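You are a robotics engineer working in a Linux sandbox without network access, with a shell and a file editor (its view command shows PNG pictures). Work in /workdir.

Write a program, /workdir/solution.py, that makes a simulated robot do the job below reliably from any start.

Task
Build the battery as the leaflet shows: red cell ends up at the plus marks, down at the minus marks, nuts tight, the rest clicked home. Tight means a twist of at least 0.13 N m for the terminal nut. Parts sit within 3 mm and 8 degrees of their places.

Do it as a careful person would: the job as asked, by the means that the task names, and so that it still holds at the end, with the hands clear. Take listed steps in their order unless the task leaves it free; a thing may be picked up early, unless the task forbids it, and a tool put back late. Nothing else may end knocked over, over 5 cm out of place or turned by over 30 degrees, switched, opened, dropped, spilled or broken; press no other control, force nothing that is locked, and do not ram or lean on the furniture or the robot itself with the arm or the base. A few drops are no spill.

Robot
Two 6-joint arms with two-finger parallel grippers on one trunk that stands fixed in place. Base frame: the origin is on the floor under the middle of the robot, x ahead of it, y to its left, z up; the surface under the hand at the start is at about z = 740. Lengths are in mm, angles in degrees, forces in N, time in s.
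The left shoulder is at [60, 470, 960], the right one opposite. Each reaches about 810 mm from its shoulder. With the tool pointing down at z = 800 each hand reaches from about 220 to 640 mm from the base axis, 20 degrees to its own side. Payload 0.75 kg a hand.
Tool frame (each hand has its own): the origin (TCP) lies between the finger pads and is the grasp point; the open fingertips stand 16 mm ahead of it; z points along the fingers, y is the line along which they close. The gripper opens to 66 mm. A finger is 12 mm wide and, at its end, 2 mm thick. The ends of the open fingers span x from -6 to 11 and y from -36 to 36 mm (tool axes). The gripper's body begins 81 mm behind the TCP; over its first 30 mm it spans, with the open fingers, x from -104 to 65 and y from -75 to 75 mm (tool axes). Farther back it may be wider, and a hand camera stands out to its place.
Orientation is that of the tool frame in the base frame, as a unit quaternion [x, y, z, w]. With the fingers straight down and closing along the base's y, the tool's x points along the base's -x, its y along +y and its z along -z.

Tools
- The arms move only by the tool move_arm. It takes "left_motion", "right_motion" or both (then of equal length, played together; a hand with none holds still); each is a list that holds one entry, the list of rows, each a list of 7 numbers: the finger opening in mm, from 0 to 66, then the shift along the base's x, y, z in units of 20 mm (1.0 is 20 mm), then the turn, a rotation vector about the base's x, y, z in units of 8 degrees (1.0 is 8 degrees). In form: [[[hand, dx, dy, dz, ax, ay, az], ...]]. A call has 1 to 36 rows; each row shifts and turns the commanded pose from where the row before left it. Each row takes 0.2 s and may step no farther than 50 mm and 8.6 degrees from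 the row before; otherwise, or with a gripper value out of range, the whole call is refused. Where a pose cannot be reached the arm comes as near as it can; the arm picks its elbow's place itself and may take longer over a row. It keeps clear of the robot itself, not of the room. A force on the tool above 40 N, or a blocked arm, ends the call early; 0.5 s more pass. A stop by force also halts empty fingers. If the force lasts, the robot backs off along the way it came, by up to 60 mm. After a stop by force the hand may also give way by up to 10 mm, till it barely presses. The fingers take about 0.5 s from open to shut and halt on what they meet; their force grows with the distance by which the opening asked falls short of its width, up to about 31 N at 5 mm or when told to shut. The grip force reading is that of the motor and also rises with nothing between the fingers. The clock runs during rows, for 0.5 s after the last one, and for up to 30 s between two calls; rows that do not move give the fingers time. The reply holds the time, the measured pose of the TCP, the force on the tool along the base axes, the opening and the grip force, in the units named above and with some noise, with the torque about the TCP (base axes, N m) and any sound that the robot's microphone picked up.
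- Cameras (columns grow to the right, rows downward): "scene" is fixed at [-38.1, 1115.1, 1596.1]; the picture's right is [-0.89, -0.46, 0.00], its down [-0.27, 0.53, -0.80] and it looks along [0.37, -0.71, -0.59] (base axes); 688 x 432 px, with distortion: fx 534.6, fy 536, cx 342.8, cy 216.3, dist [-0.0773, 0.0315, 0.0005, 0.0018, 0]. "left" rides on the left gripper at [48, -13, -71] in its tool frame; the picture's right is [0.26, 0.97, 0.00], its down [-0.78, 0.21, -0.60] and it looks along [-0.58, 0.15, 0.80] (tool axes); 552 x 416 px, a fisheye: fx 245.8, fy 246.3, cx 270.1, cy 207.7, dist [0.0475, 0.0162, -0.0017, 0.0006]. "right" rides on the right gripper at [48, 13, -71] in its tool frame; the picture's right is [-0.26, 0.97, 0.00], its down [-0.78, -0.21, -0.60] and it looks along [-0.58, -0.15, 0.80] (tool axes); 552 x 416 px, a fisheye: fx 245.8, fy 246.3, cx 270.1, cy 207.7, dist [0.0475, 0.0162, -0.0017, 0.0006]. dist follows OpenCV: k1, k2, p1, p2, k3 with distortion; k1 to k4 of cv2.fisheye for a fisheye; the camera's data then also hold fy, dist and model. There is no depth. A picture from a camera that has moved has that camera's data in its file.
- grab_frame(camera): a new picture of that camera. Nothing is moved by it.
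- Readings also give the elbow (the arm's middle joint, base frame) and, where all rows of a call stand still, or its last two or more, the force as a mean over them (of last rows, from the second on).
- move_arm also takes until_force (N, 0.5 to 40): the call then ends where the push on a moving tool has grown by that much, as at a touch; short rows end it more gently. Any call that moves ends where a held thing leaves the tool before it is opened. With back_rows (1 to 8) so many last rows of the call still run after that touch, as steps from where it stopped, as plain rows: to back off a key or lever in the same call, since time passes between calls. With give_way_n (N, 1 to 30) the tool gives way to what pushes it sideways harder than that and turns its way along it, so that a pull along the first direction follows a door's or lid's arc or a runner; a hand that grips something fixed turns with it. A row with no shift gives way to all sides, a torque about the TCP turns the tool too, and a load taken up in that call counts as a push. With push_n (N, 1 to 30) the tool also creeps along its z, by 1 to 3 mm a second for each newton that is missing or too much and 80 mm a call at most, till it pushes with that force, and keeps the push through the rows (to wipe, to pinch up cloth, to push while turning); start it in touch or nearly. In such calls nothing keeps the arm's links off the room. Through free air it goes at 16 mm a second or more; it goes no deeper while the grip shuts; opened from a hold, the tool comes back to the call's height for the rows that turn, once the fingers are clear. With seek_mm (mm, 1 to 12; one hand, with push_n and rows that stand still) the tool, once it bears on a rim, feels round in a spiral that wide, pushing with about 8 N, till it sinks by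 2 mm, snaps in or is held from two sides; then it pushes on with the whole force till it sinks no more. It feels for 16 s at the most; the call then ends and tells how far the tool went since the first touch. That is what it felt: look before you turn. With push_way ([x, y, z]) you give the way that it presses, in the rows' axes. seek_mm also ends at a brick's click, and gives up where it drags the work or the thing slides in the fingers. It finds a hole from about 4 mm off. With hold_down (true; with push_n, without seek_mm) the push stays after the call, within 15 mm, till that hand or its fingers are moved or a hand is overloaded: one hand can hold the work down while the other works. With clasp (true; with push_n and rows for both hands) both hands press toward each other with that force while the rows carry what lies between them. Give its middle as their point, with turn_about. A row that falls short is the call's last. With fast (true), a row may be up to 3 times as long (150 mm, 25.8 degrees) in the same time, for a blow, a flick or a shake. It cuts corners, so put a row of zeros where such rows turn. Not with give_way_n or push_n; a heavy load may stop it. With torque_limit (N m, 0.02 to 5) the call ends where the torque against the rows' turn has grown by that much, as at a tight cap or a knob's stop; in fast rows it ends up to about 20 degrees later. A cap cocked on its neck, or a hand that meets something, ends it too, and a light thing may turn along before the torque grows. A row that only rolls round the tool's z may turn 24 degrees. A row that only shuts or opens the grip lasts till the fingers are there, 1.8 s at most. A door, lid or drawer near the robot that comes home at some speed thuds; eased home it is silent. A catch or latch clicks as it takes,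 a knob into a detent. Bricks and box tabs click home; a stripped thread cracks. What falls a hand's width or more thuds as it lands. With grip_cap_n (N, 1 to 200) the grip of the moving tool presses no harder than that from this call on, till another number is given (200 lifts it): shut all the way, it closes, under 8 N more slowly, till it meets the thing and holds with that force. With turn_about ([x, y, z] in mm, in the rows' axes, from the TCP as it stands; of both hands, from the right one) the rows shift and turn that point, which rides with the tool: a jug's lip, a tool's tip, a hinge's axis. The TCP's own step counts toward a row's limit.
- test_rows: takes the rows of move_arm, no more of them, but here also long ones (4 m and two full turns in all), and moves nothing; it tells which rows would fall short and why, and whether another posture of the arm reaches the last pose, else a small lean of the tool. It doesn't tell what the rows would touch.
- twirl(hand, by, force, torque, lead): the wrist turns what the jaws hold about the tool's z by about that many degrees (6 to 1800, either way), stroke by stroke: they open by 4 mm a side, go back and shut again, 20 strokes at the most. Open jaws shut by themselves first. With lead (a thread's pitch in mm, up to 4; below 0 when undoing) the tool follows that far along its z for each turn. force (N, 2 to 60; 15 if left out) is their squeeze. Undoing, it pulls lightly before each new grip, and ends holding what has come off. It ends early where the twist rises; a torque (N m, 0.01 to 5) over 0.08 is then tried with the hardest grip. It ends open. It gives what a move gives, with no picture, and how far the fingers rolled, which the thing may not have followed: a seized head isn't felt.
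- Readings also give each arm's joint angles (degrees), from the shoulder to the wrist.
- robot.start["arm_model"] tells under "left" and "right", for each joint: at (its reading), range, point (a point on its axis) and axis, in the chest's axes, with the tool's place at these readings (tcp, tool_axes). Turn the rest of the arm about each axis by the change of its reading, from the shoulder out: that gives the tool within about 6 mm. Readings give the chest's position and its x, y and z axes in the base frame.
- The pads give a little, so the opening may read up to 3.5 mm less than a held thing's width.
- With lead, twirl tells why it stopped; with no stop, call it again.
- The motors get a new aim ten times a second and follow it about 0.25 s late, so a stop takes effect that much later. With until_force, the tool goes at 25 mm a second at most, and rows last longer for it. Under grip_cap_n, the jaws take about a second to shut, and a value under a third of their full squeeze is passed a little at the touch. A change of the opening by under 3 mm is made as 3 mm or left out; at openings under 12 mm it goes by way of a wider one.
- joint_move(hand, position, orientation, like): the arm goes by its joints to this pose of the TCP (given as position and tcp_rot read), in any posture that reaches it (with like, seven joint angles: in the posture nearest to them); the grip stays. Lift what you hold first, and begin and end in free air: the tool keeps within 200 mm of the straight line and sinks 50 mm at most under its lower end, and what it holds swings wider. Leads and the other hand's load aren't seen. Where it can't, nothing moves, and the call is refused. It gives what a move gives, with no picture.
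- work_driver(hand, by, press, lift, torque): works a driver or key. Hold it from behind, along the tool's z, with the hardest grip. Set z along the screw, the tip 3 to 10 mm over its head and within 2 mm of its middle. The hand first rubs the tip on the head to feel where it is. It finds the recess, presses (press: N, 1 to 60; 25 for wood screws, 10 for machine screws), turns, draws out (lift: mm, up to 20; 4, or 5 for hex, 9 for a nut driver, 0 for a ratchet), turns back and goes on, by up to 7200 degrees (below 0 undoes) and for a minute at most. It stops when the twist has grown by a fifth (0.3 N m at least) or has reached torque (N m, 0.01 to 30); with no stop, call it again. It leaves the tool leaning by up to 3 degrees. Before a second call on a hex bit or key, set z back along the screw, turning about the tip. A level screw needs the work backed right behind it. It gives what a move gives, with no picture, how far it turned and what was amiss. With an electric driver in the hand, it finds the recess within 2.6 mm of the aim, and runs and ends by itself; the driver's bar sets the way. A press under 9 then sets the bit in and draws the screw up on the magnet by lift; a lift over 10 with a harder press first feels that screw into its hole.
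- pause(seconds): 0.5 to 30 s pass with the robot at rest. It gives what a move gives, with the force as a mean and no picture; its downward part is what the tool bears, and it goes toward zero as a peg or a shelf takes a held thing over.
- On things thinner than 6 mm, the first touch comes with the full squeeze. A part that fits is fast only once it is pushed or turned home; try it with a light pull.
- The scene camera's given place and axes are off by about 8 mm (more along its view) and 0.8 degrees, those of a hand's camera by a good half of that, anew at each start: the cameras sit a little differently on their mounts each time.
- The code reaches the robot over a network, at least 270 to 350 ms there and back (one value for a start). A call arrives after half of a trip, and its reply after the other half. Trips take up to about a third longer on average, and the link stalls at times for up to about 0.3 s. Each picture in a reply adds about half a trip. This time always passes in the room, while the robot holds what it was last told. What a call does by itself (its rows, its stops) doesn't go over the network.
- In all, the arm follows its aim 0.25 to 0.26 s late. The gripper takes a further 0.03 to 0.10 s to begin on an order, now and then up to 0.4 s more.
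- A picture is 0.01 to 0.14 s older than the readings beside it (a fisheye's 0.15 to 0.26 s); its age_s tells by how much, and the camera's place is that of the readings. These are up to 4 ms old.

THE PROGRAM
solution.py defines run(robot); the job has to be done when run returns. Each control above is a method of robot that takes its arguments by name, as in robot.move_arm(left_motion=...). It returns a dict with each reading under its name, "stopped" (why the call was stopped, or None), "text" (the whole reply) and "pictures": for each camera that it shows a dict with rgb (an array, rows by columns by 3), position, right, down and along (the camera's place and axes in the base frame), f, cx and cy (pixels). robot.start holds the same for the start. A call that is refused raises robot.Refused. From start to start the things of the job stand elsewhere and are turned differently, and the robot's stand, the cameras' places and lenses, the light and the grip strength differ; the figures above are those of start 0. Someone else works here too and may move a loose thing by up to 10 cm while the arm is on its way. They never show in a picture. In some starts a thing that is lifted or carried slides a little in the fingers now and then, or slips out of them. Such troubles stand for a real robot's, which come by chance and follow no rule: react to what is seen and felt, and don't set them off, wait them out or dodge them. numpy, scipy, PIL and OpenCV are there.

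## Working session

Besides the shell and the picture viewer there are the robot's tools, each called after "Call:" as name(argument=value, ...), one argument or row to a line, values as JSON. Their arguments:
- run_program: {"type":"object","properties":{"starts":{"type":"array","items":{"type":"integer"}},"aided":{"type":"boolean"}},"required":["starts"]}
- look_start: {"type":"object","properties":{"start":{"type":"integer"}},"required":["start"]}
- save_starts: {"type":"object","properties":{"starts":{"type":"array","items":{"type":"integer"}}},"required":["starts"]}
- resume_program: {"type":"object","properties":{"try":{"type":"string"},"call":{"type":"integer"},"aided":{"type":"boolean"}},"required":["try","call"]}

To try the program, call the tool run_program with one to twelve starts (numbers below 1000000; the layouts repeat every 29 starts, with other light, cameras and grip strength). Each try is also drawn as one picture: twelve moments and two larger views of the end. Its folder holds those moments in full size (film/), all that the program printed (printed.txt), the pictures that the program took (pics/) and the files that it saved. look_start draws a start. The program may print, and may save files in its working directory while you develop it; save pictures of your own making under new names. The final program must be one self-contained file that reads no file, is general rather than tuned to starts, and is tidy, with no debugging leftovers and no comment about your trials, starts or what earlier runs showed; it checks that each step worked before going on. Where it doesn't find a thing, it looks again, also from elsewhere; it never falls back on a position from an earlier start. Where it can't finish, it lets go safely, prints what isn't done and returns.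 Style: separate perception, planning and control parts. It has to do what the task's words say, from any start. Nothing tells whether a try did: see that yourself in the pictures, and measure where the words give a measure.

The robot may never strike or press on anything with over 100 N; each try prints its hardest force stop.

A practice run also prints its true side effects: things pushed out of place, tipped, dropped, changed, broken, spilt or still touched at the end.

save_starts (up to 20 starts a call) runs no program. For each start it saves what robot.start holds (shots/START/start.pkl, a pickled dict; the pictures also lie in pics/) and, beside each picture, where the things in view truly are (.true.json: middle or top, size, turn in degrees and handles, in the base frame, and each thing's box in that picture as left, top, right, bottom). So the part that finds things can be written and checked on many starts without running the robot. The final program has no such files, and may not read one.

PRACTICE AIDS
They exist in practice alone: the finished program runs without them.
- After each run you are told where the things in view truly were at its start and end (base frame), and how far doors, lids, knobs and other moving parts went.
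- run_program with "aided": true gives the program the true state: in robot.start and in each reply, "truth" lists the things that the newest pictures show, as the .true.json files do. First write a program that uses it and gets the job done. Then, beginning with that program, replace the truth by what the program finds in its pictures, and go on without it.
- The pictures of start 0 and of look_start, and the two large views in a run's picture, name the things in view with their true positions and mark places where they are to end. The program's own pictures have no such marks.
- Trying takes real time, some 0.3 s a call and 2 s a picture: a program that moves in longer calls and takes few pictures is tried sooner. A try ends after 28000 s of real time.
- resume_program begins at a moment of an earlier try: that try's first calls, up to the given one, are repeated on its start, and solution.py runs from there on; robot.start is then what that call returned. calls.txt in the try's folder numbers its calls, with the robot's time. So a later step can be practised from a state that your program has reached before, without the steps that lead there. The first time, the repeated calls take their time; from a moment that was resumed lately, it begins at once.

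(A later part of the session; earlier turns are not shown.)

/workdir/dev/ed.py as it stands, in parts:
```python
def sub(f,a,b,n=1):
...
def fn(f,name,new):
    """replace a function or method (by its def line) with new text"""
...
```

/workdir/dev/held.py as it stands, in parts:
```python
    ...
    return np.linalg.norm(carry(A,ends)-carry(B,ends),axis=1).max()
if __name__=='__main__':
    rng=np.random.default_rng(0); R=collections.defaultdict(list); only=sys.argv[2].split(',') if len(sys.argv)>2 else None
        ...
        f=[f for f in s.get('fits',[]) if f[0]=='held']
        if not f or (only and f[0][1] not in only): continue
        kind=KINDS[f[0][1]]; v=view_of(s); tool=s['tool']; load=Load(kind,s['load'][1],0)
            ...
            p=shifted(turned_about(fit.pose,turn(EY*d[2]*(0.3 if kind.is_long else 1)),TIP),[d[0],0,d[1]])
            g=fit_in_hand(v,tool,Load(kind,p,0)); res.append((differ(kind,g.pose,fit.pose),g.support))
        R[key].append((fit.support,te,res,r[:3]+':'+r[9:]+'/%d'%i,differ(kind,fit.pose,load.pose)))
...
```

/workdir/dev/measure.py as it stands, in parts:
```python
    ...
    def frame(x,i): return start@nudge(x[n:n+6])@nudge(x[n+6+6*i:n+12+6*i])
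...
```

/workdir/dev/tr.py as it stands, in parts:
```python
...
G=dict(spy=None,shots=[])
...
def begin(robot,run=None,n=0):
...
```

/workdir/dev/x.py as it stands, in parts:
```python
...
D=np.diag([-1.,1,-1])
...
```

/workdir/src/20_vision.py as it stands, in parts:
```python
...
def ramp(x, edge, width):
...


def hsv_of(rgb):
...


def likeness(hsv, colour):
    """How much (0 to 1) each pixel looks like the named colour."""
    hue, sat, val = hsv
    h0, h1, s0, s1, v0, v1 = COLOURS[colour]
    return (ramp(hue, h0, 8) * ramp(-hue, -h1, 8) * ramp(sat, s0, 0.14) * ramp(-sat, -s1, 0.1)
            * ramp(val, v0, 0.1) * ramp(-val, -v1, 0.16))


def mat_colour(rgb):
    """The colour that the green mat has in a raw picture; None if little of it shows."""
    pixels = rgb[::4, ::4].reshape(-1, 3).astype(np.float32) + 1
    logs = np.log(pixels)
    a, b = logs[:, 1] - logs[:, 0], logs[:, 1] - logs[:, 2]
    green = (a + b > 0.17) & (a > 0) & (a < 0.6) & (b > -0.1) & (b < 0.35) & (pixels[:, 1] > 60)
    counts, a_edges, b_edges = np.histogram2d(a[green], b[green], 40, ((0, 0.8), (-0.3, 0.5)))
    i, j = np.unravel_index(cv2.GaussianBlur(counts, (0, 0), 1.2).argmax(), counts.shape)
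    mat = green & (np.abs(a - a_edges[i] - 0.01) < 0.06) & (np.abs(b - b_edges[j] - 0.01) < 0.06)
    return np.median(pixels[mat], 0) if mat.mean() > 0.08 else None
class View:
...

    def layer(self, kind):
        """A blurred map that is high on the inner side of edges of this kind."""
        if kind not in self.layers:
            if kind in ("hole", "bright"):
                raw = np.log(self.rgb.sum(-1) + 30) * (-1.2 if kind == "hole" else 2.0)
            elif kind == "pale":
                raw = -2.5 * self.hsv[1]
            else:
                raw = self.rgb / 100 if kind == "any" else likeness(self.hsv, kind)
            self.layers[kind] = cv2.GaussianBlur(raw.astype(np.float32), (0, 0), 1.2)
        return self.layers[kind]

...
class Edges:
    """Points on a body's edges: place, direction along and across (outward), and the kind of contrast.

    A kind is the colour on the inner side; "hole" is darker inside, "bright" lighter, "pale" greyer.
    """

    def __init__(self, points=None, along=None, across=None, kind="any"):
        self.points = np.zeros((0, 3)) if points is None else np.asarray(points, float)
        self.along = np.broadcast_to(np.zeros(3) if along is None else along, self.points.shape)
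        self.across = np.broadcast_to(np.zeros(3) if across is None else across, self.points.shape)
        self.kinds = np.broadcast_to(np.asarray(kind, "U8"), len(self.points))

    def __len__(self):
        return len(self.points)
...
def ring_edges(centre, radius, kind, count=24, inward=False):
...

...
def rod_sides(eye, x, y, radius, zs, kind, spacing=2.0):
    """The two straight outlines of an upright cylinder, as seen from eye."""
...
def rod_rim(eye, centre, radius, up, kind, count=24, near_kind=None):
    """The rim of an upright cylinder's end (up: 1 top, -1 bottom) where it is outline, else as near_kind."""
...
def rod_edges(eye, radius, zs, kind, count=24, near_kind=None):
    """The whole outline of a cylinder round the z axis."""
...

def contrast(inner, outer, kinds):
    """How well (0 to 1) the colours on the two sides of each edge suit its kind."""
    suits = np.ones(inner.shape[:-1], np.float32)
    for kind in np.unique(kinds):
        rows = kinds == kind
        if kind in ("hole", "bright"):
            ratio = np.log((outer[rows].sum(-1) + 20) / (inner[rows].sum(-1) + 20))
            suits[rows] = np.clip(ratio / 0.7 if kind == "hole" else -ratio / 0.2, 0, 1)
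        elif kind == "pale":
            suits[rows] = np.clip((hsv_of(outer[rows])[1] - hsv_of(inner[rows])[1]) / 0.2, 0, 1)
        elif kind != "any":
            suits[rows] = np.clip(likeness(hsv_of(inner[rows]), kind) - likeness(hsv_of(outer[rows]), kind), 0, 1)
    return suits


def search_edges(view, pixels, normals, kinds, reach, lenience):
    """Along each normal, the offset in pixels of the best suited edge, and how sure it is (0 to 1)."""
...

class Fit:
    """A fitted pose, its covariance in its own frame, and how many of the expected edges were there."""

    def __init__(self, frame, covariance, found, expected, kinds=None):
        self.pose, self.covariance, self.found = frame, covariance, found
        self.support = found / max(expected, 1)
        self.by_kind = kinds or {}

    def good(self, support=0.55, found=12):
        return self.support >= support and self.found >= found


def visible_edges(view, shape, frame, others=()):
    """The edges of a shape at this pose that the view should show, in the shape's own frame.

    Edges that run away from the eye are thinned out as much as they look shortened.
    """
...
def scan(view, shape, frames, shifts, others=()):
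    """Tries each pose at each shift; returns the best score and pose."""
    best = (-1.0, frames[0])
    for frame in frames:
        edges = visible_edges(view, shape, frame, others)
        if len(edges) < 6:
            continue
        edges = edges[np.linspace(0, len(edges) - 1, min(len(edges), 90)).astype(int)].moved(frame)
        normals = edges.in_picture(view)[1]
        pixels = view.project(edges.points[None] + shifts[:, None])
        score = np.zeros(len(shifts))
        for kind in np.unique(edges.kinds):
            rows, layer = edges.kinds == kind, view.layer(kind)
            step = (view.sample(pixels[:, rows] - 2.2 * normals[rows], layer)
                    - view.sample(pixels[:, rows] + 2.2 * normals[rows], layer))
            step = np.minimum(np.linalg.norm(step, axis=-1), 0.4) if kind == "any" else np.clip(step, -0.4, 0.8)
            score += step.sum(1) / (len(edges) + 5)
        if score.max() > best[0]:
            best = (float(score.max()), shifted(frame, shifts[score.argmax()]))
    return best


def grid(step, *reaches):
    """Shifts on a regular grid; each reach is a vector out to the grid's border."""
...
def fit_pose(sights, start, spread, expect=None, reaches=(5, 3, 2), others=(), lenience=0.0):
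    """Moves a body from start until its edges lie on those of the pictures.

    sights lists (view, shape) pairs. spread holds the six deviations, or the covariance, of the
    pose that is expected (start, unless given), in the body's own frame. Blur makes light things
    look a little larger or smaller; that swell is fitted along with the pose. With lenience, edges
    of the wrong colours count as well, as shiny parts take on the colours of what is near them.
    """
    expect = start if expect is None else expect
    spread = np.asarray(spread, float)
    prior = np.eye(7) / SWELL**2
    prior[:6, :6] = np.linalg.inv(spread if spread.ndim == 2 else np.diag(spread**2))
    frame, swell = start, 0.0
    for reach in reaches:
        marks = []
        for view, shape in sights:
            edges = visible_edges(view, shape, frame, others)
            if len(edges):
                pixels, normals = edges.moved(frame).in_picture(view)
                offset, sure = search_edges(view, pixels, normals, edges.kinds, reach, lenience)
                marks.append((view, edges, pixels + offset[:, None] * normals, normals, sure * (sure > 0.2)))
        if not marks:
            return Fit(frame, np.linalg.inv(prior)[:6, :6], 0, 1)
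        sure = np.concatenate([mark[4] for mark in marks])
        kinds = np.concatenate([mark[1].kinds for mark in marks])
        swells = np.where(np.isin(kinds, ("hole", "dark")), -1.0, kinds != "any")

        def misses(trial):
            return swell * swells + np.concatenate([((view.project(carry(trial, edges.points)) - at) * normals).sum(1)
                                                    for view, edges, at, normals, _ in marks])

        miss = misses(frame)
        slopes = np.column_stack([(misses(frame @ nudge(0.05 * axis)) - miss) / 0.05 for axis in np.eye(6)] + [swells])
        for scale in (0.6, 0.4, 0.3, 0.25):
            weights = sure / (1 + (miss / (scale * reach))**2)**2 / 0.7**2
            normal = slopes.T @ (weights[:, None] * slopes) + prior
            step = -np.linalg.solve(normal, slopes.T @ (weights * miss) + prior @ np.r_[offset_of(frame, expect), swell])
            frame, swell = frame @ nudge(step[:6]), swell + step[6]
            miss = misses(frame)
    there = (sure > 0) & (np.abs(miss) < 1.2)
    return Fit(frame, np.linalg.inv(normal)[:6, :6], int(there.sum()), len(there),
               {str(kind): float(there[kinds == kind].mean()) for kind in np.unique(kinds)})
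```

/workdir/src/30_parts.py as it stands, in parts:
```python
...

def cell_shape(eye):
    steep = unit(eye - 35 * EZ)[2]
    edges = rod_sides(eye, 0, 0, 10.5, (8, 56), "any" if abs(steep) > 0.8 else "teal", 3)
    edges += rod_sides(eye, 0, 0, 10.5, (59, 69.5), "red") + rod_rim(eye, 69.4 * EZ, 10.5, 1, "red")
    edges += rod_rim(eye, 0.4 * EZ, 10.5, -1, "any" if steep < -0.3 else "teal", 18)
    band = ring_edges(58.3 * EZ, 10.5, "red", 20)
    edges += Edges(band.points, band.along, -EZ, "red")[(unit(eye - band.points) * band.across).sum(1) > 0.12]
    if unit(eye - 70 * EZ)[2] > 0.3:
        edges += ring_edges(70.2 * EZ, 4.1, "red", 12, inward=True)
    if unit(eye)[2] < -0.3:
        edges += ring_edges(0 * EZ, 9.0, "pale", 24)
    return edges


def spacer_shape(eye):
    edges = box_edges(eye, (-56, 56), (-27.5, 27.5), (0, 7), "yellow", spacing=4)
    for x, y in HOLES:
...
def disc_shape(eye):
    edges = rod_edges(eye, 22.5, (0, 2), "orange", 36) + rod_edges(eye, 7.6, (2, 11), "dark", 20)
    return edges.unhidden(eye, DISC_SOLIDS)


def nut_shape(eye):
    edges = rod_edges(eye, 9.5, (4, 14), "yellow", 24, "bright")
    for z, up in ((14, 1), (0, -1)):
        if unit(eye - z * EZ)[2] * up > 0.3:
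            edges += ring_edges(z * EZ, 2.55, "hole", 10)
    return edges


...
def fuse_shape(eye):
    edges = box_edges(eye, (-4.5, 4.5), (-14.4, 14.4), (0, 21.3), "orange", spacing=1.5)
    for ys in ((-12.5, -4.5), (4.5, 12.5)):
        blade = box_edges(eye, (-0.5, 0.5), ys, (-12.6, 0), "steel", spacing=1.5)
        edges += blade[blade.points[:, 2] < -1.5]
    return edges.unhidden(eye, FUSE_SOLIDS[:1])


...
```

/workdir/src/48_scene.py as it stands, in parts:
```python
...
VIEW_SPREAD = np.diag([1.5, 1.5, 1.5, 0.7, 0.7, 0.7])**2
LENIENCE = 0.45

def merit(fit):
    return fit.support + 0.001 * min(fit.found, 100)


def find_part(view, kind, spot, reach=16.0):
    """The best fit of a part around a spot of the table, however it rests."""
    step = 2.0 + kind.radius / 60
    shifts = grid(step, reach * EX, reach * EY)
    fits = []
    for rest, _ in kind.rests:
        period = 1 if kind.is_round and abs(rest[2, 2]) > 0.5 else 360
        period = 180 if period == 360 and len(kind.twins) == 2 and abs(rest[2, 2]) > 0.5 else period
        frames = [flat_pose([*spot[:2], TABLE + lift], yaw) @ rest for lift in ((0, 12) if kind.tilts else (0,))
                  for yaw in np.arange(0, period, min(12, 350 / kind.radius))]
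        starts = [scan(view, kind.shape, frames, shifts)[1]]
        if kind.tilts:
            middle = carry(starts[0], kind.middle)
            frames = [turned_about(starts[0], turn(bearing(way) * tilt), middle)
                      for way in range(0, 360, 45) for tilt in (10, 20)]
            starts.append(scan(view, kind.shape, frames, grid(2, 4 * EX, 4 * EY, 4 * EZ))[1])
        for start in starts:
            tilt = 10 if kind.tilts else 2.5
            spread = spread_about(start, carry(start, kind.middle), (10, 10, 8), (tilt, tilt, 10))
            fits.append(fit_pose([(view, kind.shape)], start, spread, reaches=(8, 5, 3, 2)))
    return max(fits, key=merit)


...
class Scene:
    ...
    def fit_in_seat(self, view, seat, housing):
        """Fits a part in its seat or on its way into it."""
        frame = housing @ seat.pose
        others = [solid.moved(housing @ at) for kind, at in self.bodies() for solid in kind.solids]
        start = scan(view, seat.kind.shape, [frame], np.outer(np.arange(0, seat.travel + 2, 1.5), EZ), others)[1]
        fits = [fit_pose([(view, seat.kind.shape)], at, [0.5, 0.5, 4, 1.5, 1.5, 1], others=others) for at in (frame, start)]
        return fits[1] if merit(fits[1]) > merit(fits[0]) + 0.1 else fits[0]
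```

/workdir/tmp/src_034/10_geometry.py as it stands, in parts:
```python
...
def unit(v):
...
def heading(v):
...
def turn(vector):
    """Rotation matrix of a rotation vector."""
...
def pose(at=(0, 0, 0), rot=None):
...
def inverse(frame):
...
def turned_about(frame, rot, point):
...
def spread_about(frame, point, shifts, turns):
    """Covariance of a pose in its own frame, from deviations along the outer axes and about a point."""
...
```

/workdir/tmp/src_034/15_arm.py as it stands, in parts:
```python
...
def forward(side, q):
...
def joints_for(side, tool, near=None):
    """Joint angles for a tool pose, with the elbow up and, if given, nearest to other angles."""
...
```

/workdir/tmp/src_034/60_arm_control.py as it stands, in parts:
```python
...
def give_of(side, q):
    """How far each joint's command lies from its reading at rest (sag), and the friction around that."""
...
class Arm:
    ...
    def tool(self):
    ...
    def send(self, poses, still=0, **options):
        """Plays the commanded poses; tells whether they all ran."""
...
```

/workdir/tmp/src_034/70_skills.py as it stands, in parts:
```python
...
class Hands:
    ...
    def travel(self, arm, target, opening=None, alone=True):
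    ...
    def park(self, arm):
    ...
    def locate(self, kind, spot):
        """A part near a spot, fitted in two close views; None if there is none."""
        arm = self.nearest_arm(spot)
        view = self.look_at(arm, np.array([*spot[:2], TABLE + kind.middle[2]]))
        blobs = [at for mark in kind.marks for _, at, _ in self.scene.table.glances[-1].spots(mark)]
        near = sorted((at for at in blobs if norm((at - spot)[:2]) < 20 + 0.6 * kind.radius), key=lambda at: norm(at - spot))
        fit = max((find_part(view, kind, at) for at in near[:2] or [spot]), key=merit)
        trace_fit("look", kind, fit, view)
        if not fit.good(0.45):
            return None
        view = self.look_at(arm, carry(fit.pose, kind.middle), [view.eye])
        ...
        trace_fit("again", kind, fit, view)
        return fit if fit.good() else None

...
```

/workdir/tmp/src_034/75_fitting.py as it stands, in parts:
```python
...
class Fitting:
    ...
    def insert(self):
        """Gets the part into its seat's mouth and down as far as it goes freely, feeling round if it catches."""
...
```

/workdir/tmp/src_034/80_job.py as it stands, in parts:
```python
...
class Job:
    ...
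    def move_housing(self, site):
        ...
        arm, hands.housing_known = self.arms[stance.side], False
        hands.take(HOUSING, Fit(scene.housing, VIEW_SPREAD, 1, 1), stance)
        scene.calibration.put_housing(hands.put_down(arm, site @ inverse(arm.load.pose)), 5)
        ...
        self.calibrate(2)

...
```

```bash
cd /workdir/dev && python3 - <<'E'
from ed import *
fn('48_','fit_in_hand','''
def fit_in_hand(view, tool, load):
    """The pose of a held part in the tool's frame. Between the pads it can only slide and swing."""
    shape, expect = load.kind.shape, tool @ load.pose
    spread = spread_about(load.pose, TIP, (1.5, 0.3, 1.5), (1.0, 2.0, 0.8))
    fit = fit_pose([(view, shape)], expect, spread, lenience=LENIENCE)
    if not fit.good(0.92):
        shifts = grid(1.2, 11 * tool[:3, 0], 11 * tool[:3, 2])
        starts = sorted((scan(view, shape, [tool @ turned_about(load.pose, turn(EY * swing), TIP)], shifts)
                         for swing in range(-32, 33, 4)), key=lambda start: -start[0])
        spread = spread_about(load.pose, TIP, (5, 0.4, 5), (1.5, 15, 1.0))
        slid = max((fit_pose([(view, shape)], start, spread, expect, lenience=LENIENCE) for _, start in starts[:4]), key=merit)
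        fit = slid if merit(slid) > max(merit(fit) + 0.07, 0.7) else fit
    fit.pose = inverse(tool) @ fit.pose
    return fit
''')
E
sed -i "s/if not f or (only/if (r=='034_start25' and 130<i<151) or (r=='034_start17' and 116<i<120) or (r=='034_start26' and 154<i<163): continue\n        if not f or (only/" held.py
sed -i "s/res.append((differ(kind,g.pose,fit.pose),g.support))/res.append((differ(kind,g.pose,fit.pose),g.support))\n            if res[-1][0]>2.5 and len(ims)<16: ims.append(show(v,kind,[F,tool@g.pose,tool@p],'%s %d %.2f %.2f d%.1f'%(r[9:],i,fit.support,g.support,res[-1][0])))/; s/^if __name__=='__main__':/def show(v,kind,Fs,t,size=85,scale=1.85):\n    c=np.clip(v.project(carry(Fs[0],kind.middle)),size,v.size-size)\n    return label(draw(v,[(v.project(carry(F,visible_edges(v,kind.shape,F).points)),col) for F,col in zip(Fs[:2],[(0,0,255),(255,0,255)])],scale,(c[0]-size,c[1]-size,c[0]+size,c[1]+size)),t)\nif __name__=='__main__':\n    ims=[]/" held.py; echo "    if ims: sheet(ims,4)" >> held.py
time python3 held.py 034 cell,nut
```

```text
cell     n=114 sup min 0.70 p10 0.87 med 0.94 | tilt err>3: 0 | disturbed: ok 0.94, wrong-with-sup>.7 0.02, med 0.2
    weak 034:25/44=0.70 | tilt 
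cell-    n= 84 sup min 0.73 p10 0.81 med 0.93 | tilt err>3: 0 | disturbed: ok 0.58, wrong-with-sup>.7 0.26, med 1.0
    weak  | tilt 
nut      n= 10 sup min 0.84 p10 0.86 med 0.89 | tilt err>3: 0 | disturbed: ok 0.80, wrong-with-sup>.7 0.05, med 0.6
    weak  | tilt 
real	0m43.118s
user	0m43.385s
sys	0m0.176s
```

View /workdir/tmp/a.png

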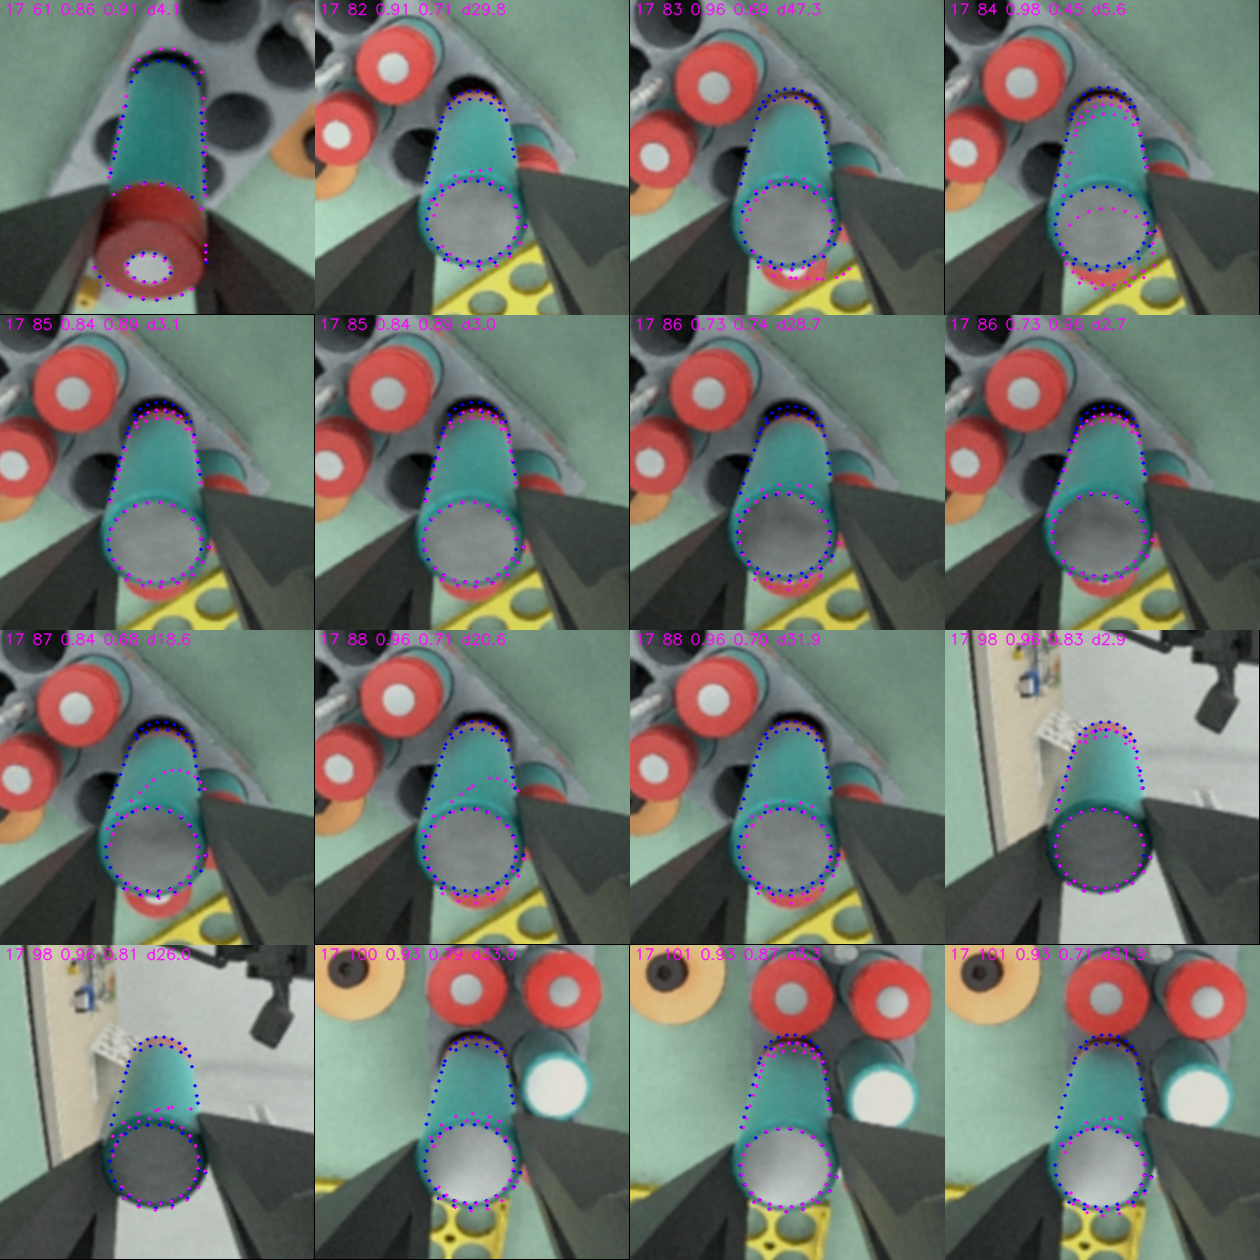

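```bash
cd /workdir/dev && python3 - <<'E'
from ed import *
fn('20_','contrast','''
def contrast(inner, outer, kinds):
    """How well (0 to 1) the colours on the two sides of each edge suit its kind."""
    suits = np.ones(inner.shape[:-1], np.float32)
    for kind in np.unique(kinds[kinds != "any"]):
        rows, name = kinds == kind, kind.rstrip("?")
        if name in ("hole", "bright"):
            ratio = np.log((outer[rows].sum(-1) + 20) / (inner[rows].sum(-1) + 20))
            step = ratio / 0.7 if name == "hole" else -ratio / 0.2
        elif name == "pale":
            step = (hsv_of(outer[rows])[1] - hsv_of(inner[rows])[1]) / 0.2
        else:
            step = likeness(hsv_of(inner[rows]), name) - likeness(hsv_of(outer[rows]), name)
        suits[rows] = np.clip(step, 0 if name == kind else 0.5, 1)
    return suits
''')
sub('20_','view.layer(kind)\n','view.layer(kind.rstrip("?"))\n')
sub('20_','''"pale" greyer.
''','''"pale" greyer.
    A kind with a question mark is only preferred, as a shiny face takes on the colours around it.
''')
sub('20_','''With lenience, edges
    of the wrong colours count as well, as shiny parts take on the colours of what is near them.''','''With lenience, edges
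    of the wrong colours count a little as well.''')
sub('30_','"any" if abs(steep) > 0.8 else "teal", 3)','"teal?" if abs(steep) > 0.7 else "teal", 3)')
sub('30_','"any" if steep < -0.3 else "teal", 18)','"teal?" if steep < -0.3 else "teal", 18)')
sub('30_','rod_edges(eye, 7.6, (2, 11), "dark", 20)','rod_edges(eye, 7.6, (2, 11), "dark?", 20)')
sub('30_','rod_edges(eye, 9.5, (4, 14), "yellow", 24, "bright")','rod_edges(eye, 9.5, (4, 14), "yellow?", 24, "bright?")')
sub('30_','(-12.6, 0), "steel", spacing','(-12.6, 0), "steel?", spacing')
sub('20_','np.isin(kinds, ("hole", "dark"))','np.isin(kinds, ("hole", "dark", "dark?"))')
E
for L in 0.0 0.3 0.45; do sed -i "s/^LENIENCE = .*/LENIENCE = $L/" ../src/48_scene.py; echo L=$L; python3 held.py 034 cell,nut,fuse,disc | cut -c1-170; done
```

```text
L=0.0
cell     n=114 sup min 0.55 p10 0.74 med 0.89 | tilt err>3: 0 | disturbed: ok 0.92, wrong-with-sup>.7 0.00, med 0.2
    weak 034:28/71=0.55 034:17/77=0.62 034:26/97=0.62 034:17/95=0.65 034:25/44=0.66 | tilt 
cell-    n= 84 sup min 0.60 p10 0.65 med 0.72 | tilt err>3: 1 | disturbed: ok 0.61, wrong-with-sup>.7 0.07, med 0.8
    weak 034:28/131=0.60 034:17/84=0.60 034:28/114=0.61 034:25/129=0.62 034:28/129=0.62 | tilt 034:17/88=17
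disc     n=  7 sup min 0.82 p10 0.83 med 0.88 | tilt err>3: 0 | disturbed: ok 0.93, wrong-with-sup>.7 0.00, med 0.1
    weak  | tilt 
fuse     n=  7 sup min 0.75 p10 0.77 med 0.82 | tilt err>3: 0 | disturbed: ok 0.86, wrong-with-sup>.7 0.07, med 0.6
    weak  | tilt 
nut      n= 10 sup min 0.72 p10 0.78 med 0.90 | tilt err>3: 0 | disturbed: ok 0.80, wrong-with-sup>.7 0.05, med 0.7
    weak  | tilt 
L=0.3
cell     n=114 sup min 0.66 p10 0.85 med 0.93 | tilt err>3: 0 | disturbed: ok 0.91, wrong-with-sup>.7 0.03, med 0.3
    weak 034:25/44=0.66 | tilt 
cell-    n= 84 sup min 0.69 p10 0.80 med 0.91 | tilt err>3: 0 | disturbed: ok 0.68, wrong-with-sup>.7 0.15, med 0.7
    weak 034:26/115=0.69 | tilt 
disc     n=  7 sup min 0.83 p10 0.86 med 0.88 | tilt err>3: 0 | disturbed: ok 1.00, wrong-with-sup>.7 0.00, med 0.1
    weak  | tilt 
fuse     n=  7 sup min 0.75 p10 0.82 med 0.90 | tilt err>3: 0 | disturbed: ok 0.93, wrong-with-sup>.7 0.00, med 0.5
    weak  | tilt 
nut      n= 10 sup min 0.72 p10 0.78 med 0.90 | tilt err>3: 0 | disturbed: ok 0.80, wrong-with-sup>.7 0.05, med 0.7
    weak  | tilt 
L=0.45
cell     n=114 sup min 0.70 p10 0.86 med 0.94 | tilt err>3: 0 | disturbed: ok 0.89, wrong-with-sup>.7 0.03, med 0.2
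    weak 034:25/44=0.70 | tilt 
cell-    n= 84 sup min 0.71 p10 0.84 med 0.93 | tilt err>3: 0 | disturbed: ok 0.68, wrong-with-sup>.7 0.18, med 0.7
    weak  | tilt 
disc     n=  7 sup min 0.83 p10 0.86 med 0.89 | tilt err>3: 0 | disturbed: ok 0.93, wrong-with-sup>.7 0.00, med 0.1
    weak  | tilt 
fuse     n=  7 sup min 0.75 p10 0.83 med 0.90 | tilt err>3: 0 | disturbed: ok 0.93, wrong-with-sup>.7 0.00, med 0.6
    weak  | tilt 
nut      n= 10 sup min 0.82 p10 0.84 med 0.90 | tilt err>3: 0 | disturbed: ok 0.80, wrong-with-sup>.7 0.05, med 0.7
    weak  | tilt 
```

```bash
cd /workdir/dev && python3 - <<'E'
from ed import *
fn('30_','cell_shape','''
def cell_shape(eye):
    steep = unit(eye - 35 * EZ)[2]
    red = "red?" if steep < -0.6 else "red"
    edges = rod_sides(eye, 0, 0, 10.5, (8, 56), "teal?" if abs(steep) > 0.7 else "teal", 3)
    edges += rod_sides(eye, 0, 0, 10.5, (59, 69.5), red) + rod_rim(eye, 69.4 * EZ, 10.5, 1, red, 14 if red != "red" else 24)
    edges += rod_rim(eye, 0.4 * EZ, 10.5, -1, "teal?" if steep < -0.3 else "teal", 18)
    ring = ring_edges(58.3 * EZ, 10.5, "red", 20)
    band = Edges(ring.points, ring.along, -EZ, "red") if red == "red" else Edges(ring.points, ring.along, EZ, "teal")
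    edges += band[(unit(eye - ring.points) * ring.across).sum(1) > 0.12]
    if unit(eye - 70 * EZ)[2] > 0.3:
        edges += ring_edges(70.2 * EZ, 4.1, "red", 12, inward=True)
    if unit(eye)[2] < -0.3:
        edges += ring_edges(0 * EZ, 9.0, "pale", 20)
    return edges
''')
fn('20_','Fit','''
class Fit:
    """A fitted pose, its covariance in its own frame, and how sure each of the expected edges is there."""

    def __init__(self, frame, covariance, sure=(0.0,)):
        self.pose, self.covariance, self.found = frame, covariance, int(np.count_nonzero(sure))
        self.support = self.found / len(sure)
        self.merit = 0.5 * (self.support + float(np.mean(sure))) + 0.0015 * min(self.found, 80)

    def good(self, support=0.55, found=12):
        return self.support >= support and self.found >= found


def best_fit(fits):
    return max(fits, key=lambda fit: fit.merit)
''')
sub('20_','return Fit(frame, np.linalg.inv(prior)[:6, :6], 0, 1)','return Fit(frame, np.linalg.inv(prior)[:6, :6])')
sub('20_','''    there = (sure > 0) & (np.abs(miss) < 1.2)
    return Fit(frame, np.linalg.inv(normal)[:6, :6], int(there.sum()), len(there),
               {str(kind): float(there[kinds == kind].mean()) for kind in np.unique(kinds)})''','''    return Fit(frame, np.linalg.inv(normal)[:6, :6], sure * (np.abs(miss) < 1.2))''')
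sub('48_','''def merit(fit):
    return fit.support + 0.001 * min(fit.found, 100)


''','')
sub('48_','max(fits, key=merit)','best_fit(fits)')
sub('48_','''max((fit_pose([(view, shape)], start, spread, expect, lenience=LENIENCE) for _, start in starts[:4]), key=merit)''','''best_fit(fit_pose([(view, shape)], start, spread, expect, lenience=LENIENCE) for _, start in starts[:4])''')
sub('48_','slid if merit(slid) > max(merit(fit) + 0.07, 0.7) else fit','slid if slid.good(0.7) and slid.merit > fit.merit + 0.06 else fit')
sub('48_','merit(fits[1]) > merit(fits[0]) + 0.1','fits[1].merit > fits[0].merit + 0.1')
sub('70_','max((find_part(view, kind, at) for at in near[:2] or [spot]), key=merit)','best_fit(find_part(view, kind, at) for at in near[:2] or [spot])')
sub('80_','Fit(scene.housing, VIEW_SPREAD, 1, 1)','Fit(scene.housing, VIEW_SPREAD)')
sub('20_','''            score += step.sum(1) / (len(edges) + 5)''','''            score += step.sum(1) / (len(edges) + 20)''')
sub('48_','if not fit.good(0.92):','if fit.merit < 0.88:')
E
grep -n "merit\|by_kind" ../src/*.py | grep -v "fit.merit\|\.merit"; for L in 0.0 0.3 0.4; do sed -i "s/^LENIENCE = .*/LENIENCE = $L/" ../src/48_scene.py; echo L=$L; python3 held.py 034 cell | cut -c1-170; done
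```

```text
../src/20_vision.py:292:    merit = sure * peak * np.sqrt(slope) * np.exp(-0.5 * (offsets / (0.8 * reach + 0.5))**2)
../src/20_vision.py:293:    best = np.clip(merit.argmax(1), 1, len(offsets) - 2)
L=0.0
cell     n=114 sup min 0.55 p10 0.74 med 0.89 | tilt err>3: 0 | disturbed: ok 0.90, wrong-with-sup>.7 0.00, med 0.3
    weak 034:28/71=0.55 034:17/77=0.62 034:26/97=0.62 034:17/95=0.65 034:25/44=0.66 | tilt 
cell-    n= 84 sup min 0.71 p10 0.78 med 0.90 | tilt err>3: 0 | disturbed: ok 0.74, wrong-with-sup>.7 0.10, med 0.6
    weak  | tilt 
L=0.3
cell     n=114 sup min 0.66 p10 0.85 med 0.93 | tilt err>3: 0 | disturbed: ok 0.93, wrong-with-sup>.7 0.00, med 0.3
    weak 034:25/44=0.66 | tilt 
cell-    n= 84 sup min 0.75 p10 0.83 med 0.92 | tilt err>3: 0 | disturbed: ok 0.71, wrong-with-sup>.7 0.15, med 0.7
    weak  | tilt 
L=0.4
cell     n=114 sup min 0.70 p10 0.87 med 0.94 | tilt err>3: 0 | disturbed: ok 0.95, wrong-with-sup>.7 0.00, med 0.2
    weak  | tilt 
cell-    n= 84 sup min 0.76 p10 0.84 med 0.92 | tilt err>3: 0 | disturbed: ok 0.73, wrong-with-sup>.7 0.18, med 0.6
    weak  | tilt 
```

```bash
cd /workdir/dev && sed -i "s/^LENIENCE = .*/LENIENCE = 0.3/" ../src/48_scene.py; sed -i "s/if res\[-1\]\[0\]>2.5 and len(ims)<16/if res[-1][0]>2.5 and g.support>.65 and len(ims)<16/; s/'%s %d %.2f %.2f d%.1f'%(r\[9:\],i,fit.support,g.support/'%s %d %.2f %.2f d%.1f'%(r[9:],i,fit.merit,g.merit/" held.py; python3 held.py 034 cell | cut -c1-170
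```

```text
cell     n=114 sup min 0.66 p10 0.85 med 0.93 | tilt err>3: 0 | disturbed: ok 0.93, wrong-with-sup>.7 0.00, med 0.3
    weak 034:25/44=0.66 | tilt 
cell-    n= 84 sup min 0.75 p10 0.83 med 0.92 | tilt err>3: 0 | disturbed: ok 0.71, wrong-with-sup>.7 0.15, med 0.7
    weak  | tilt 
```

View /workdir/tmp/a.png

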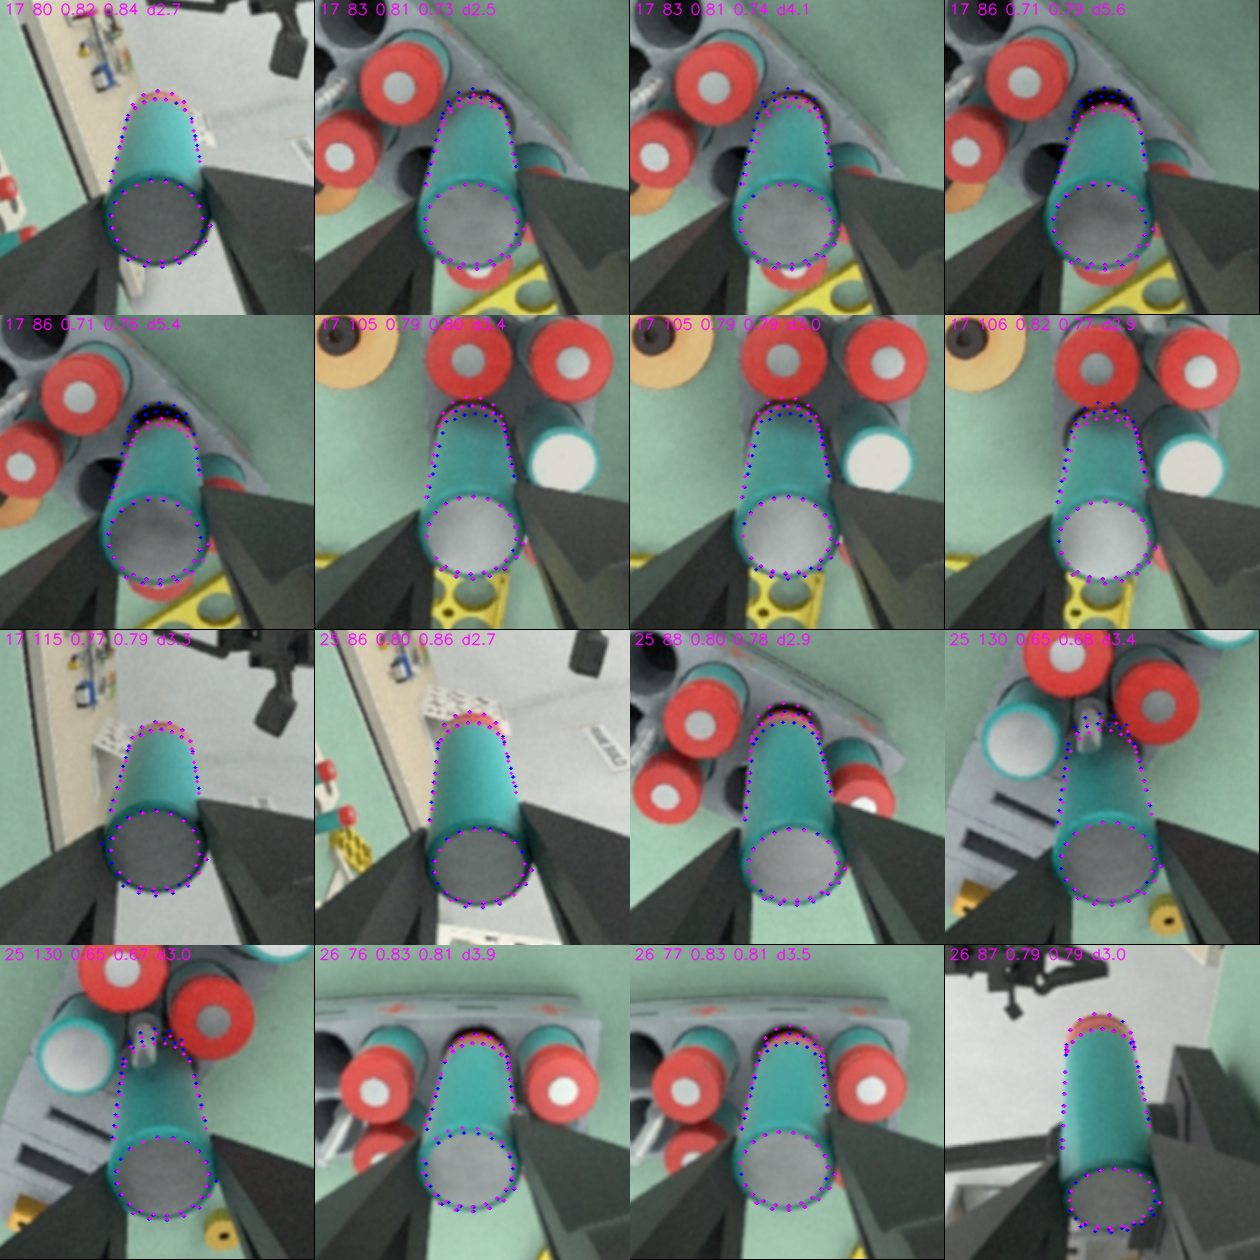

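```bash
cd /workdir/dev && python3 - <<'E'
from ed import *
fn('30_','cell_shape','''
def cell_shape(eye):
    steep = unit(eye - 35 * EZ)[2]
    red = "warm" if steep < -0.6 else "red"
    edges = rod_sides(eye, 0, 0, 10.5, (8, 56), "teal?" if abs(steep) > 0.7 else "teal", 3)
    edges += rod_sides(eye, 0, 0, 10.5, (59, 69.5), red) + rod_rim(eye, 69.4 * EZ, 10.5, 1, red, 20)
    edges += rod_rim(eye, 0.4 * EZ, 10.5, -1, "teal?" if steep < -0.3 else "teal", 18)
    band = ring_edges(58.3 * EZ, 10.5, red, 20)
    edges += Edges(band.points, band.along, -EZ, red)[(unit(eye - band.points) * band.across).sum(1) > 0.12]
    if unit(eye - 70 * EZ)[2] > 0.3:
        edges += ring_edges(70.2 * EZ, 4.1, "red", 12, inward=True)
    if unit(eye)[2] < -0.3:
        edges += ring_edges(0 * EZ, 9.0, "pale", 20)
    return edges
''')
fn('20_','likeness','''
def likeness(hsv, colour):
    """How much (0 to 1) each pixel looks like the named colour."""
    hue, sat, val = hsv
    h0, h1, s0, s1, v0, v1 = COLOURS[colour]
    return (ramp(hue, h0, 8) * ramp(-hue, -h1, 8) * ramp(sat, s0, 0.14) * ramp(-sat, -s1, 0.1)
            * ramp(val, v0, 0.1) * ramp(-val, -v1, 0.16))


def shade(rgb, kind):
    """A value for each pixel that falls by 1 or more across a clear edge of this kind."""
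    if kind in ("hole", "bright"):
        return np.log(rgb.sum(-1) + 20) * (-1.4 if kind == "hole" else 4.0)
    if kind == "warm":
        return 14 * (rgb[..., 0] - rgb[..., 1]) / (rgb.sum(-1) + 90)
    return -5 * hsv_of(rgb)[1] if kind == "pale" else likeness(hsv_of(rgb), kind)
''')
fn('20_','layer','''
    def layer(self, kind):
        """A blurred map that is high on the inner side of edges of this kind."""
        if kind not in self.layers:
            raw = self.rgb / 100 if kind == "any" else shade(self.rgb, kind) * (1 if kind in COLOURS else 0.6)
            self.layers[kind] = cv2.GaussianBlur(raw.astype(np.float32), (0, 0), 1.2)
        return self.layers[kind]
''')
fn('20_','contrast','''
def contrast(inner, outer, kinds):
    """How well (0 to 1) the colours on the two sides of each edge suit its kind."""
    suits = np.ones(inner.shape[:-1], np.float32)
    for kind in np.unique(kinds[kinds != "any"]):
        rows, name = kinds == kind, kind.rstrip("?")
        suits[rows] = np.clip(shade(inner[rows], name) - shade(outer[rows], name), 0 if name == kind else 0.5, 1)
    return suits
''')
sub('20_','''"hole" is darker inside, "bright" lighter, "pale" greyer.
    A kind with a question mark is only preferred, as a shiny face takes on the colours around it.''','''"hole" is darker inside, "bright" lighter, "pale" greyer,
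    "warm" redder. A kind with a question mark is only preferred: a shiny face mirrors what is near it.''')
E
for L in 0.0 0.28 ; do sed -i "s/^LENIENCE = .*/LENIENCE = $L/" ../src/48_scene.py; echo L=$L; python3 held.py 034 cell | cut -c1-170; done
```

```text
L=0.0
cell     n=114 sup min 0.57 p10 0.75 med 0.91 | tilt err>3: 0 | disturbed: ok 0.92, wrong-with-sup>.7 0.00, med 0.3
    weak 034:28/71=0.57 034:17/77=0.63 034:26/97=0.64 034:25/109=0.67 034:17/112=0.69 | tilt 
cell-    n= 84 sup min 0.64 p10 0.69 med 0.83 | tilt err>3: 0 | disturbed: ok 0.74, wrong-with-sup>.7 0.05, med 0.6
    weak 034:25/130=0.64 034:28/130=0.64 034:25/129=0.65 034:17/86=0.67 034:26/117=0.67 | tilt 
L=0.28
cell     n=114 sup min 0.65 p10 0.85 med 0.93 | tilt err>3: 0 | disturbed: ok 0.96, wrong-with-sup>.7 0.01, med 0.3
    weak 034:25/44=0.65 | tilt 
cell-    n= 84 sup min 0.69 p10 0.79 med 0.92 | tilt err>3: 0 | disturbed: ok 0.80, wrong-with-sup>.7 0.07, med 0.6
    weak 034:26/115=0.69 | tilt 
```

```bash
cd /workdir/dev && cat > pl.py <<'E'
import sys,glob,re,collections,numpy as np
for r in sys.argv[1:]:
  for f in sorted(glob.glob(f'/workdir/runs/{r}*/log.txt')):
    side='';D=collections.defaultdict(list);last=None;n=0
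    for l in open(f):
        m=re.match(r'\s+#\d+ housing (\w+)',l)
        if m: side=m[1]; n=0
        m=re.match(r'\s+#(\d+) place \[(.*)\]',l)
        if m:
            p=np.array(m[2].split(),float)
            if last is not None and int(m[1])-last<=4 and np.abs(p[:2]).max()<9: D[side].append(p[:2])
            last=int(m[1])
        if ' lower ' in l: last=None
    print(f.split('/')[-2],*['%s n=%d rms %s'%(k,len(v),np.sqrt((np.array(v)**2).mean(0)).round(1)) for k,v in D.items()])
E
python3 pl.py 034; sed -n 1,200p x.py | head -60
```

```text
034_start17 left n=8 rms [1.8 0.9] right n=14 rms [2.9 1.3]
034_start25 left n=11 rms [2.3 0.8] right n=21 rms [1.9 1.5]
034_start26 left n=17 rms [1. 1.] right n=13 rms [0.7 1.8]
034_start28 left n=7 rms [1.5 0.8] right n=8 rms [1.6 1.8]
"""exploration helpers"""
import numpy as np, time, json, pickle
from scipy.spatial.transform import Rotation as Rot
D=np.diag([-1.,1,-1])
SH={'left':np.array([60,470,960.]),'right':np.array([60,-470,960.])}
L1,L2,L3,OFF=305.9,300.,199.7,11.24
CAMP={'left':np.array([48,-13,-71.]),'right':np.array([48,13,-71.])}
def rv(v): return Rot.from_rotvec(np.array(v,float),degrees=True).as_matrix()
def rz(a): return rv([0,0,a])
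def ry(a): return rv([0,a,0])
def rx(a): return rv([a,0,0])
def logr(R): return Rot.from_matrix(R).as_rotvec(degrees=True)
def reach(h,p,R):
    w=p-R[:,2]*L3-SH[h]; r=np.hypot(w[0],w[1]); d=np.linalg.norm(w)
    if d>L1+L2-3: return False
    a=np.degrees(np.arctan2(r,w[2])-np.arccos((L1**2+d*d-L2**2)/(2*L1*d)))-OFF
    return a<69
class X:
    def __init__(s,robot):
        s.r=robot; s.o=robot.start; s.P={}; s.R={}; s.g={}
        for h in SH: s.sync(h); s.g[h]=min(66,s.o[h+'_grip_width']+.1)
        s.log=[]
    def pos(s,h): return np.array(s.o[h+'_position'],float)
    def rot(s,h): return Rot.from_quat(s.o[h+'_tcp_rot']).as_matrix()
    def sync(s,h): s.P[h]=s.pos(h); s.R[h]=s.rot(h)
    def extra(s):
        return [l for l in s.o['text'].split('\n') if not l.startswith(('left_','right_','chest','t:','left joints','right joints'))]
    def show(s,h,tag=''):
        o=s.o
        print(tag,h,'t',o['t'],'p',s.pos(h),'err',np.round(s.pos(h)-s.P[h],1),np.round(logr(s.rot(h)@s.R[h].T),1),'F',o.get(h+'_mean force',o[h+'_force']),'w',o[h+'_grip_width'],o[h+'_gripper_force'],o['stopped'],s.extra())
    def go(s,h,p=None,R=None,g=None,step=35,tail=2,quiet=False,**k):
        p=s.P[h] if p is None else np.array(p,float); R=s.R[h] if R is None else R
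        if g is not None: s.g[h]=g
        d=p-s.P[h]; w=logr(R@s.R[h].T)
        n=int(max(np.ceil(np.linalg.norm(d)/step),np.ceil(np.linalg.norm(w)/8),1))
        rows=[[s.g[h],*(d/n/20),*(w/n/8)]]*n+[[s.g[h],0,0,0,0,0,0]]*tail
        s.o=s.r.move_arm(**{h+'_motion':[[list(map(float,x)) for x in rows]]},**k)
        s.P[h]=p; s.R[h]=R
        if not quiet: s.show(h)
        if s.o['stopped'] or 'out of reach' in s.o['text']: s.sync(h)
        return s.o
    def pic(s,c,tag=''):
        t=time.time(); o=s.r.grab_frame(camera=c)
        s.log.append((tag,c,o)); return o
    def save(s): pickle.dump(s.log,open('log.pkl','wb'))
    def look(s,h,t,dist,yaw,tilt,tag='',off=10):
        """put target t on a ray 'off' degrees above picture middle; tilt leans the fingers along heading yaw"""
        R=rz(yaw)@ry(-tilt)@D
        a=np.radians(36-off); ray=R@np.array([-np.sin(a),(0.1 if h=='left' else -.1),np.cos(a)]); ray/=np.linalg.norm(ray)
        p=np.array(t)-ray*dist-R@CAMP[h]
        if not reach(h,p,R): print('unreachable',tag,p); return
        s.go(h,p,R); return s.pic(h,tag)
```

```bash
cd /workdir && cat > dev/e_fric.py <<'E'
from tr import *
def run(robot):
    job=begin(robot); H=job.hands; out={}; rng=np.random.default_rng(1)
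    for side in SIDES:
        arm=H.arms[side]; H.travel(arm,pose([290,0,900],turn(EZ*heading(np.array([290,0,0])-SHOULDER[side]))@DOWN),30)
        q0=joints_for(side,arm.aim,arm.motors); L=out[side]=[]; c=q0.copy()
        def rec(tag,seq):
            before=arm.motors.copy(); arm.send([forward(side,q) for q in seq]); L.append((tag,np.array(seq),before,arm.motors.copy(),G['spy'].t))
        for k in range(45):
            c=q0+rng.uniform(-1,1,6)*[1.2,1.4,1.2,1,1,1]; rec('step',[c])
        for k in range(25):
            c=q0+rng.uniform(-1,1,6)*[1.2,1.4,1.2,1,1,1]; last=L[-1][1][-1]; rec('ramp',[last+(c-last)*s for s in (.3,.6,.85,1)])
        f=give_of(side,q0)[1]
        for k in range(20):
            c=q0+rng.uniform(-1,1,6)*.6
            rec('dither',[c+f*a*(-1)**i for i,a in enumerate(np.linspace(2.2,.7,9))]+[c])
        for k in range(15):
            c=q0+rng.uniform(-1,1,6)*.6
            rec('dither2',[c+f*a*(-1)**(i//2) for i,a in enumerate(np.repeat(np.linspace(1.8,.6,7),2))]+[c])
        for k in range(15):
            c=q0+rng.uniform(-1,1,6)*.6
            rec('same',[c-f*2.5,c-f*2.5,c-f*1,c+f*.2,c+f*.7,c+f])
        H.park(arm)
    pickle.dump(out,open('fric.pkl','wb'))
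E
cat > solution.py <<'E'
import sys; sys.path.insert(0,'/workdir/dev')
from e_fric import run
E
```

```text
(no output)
```

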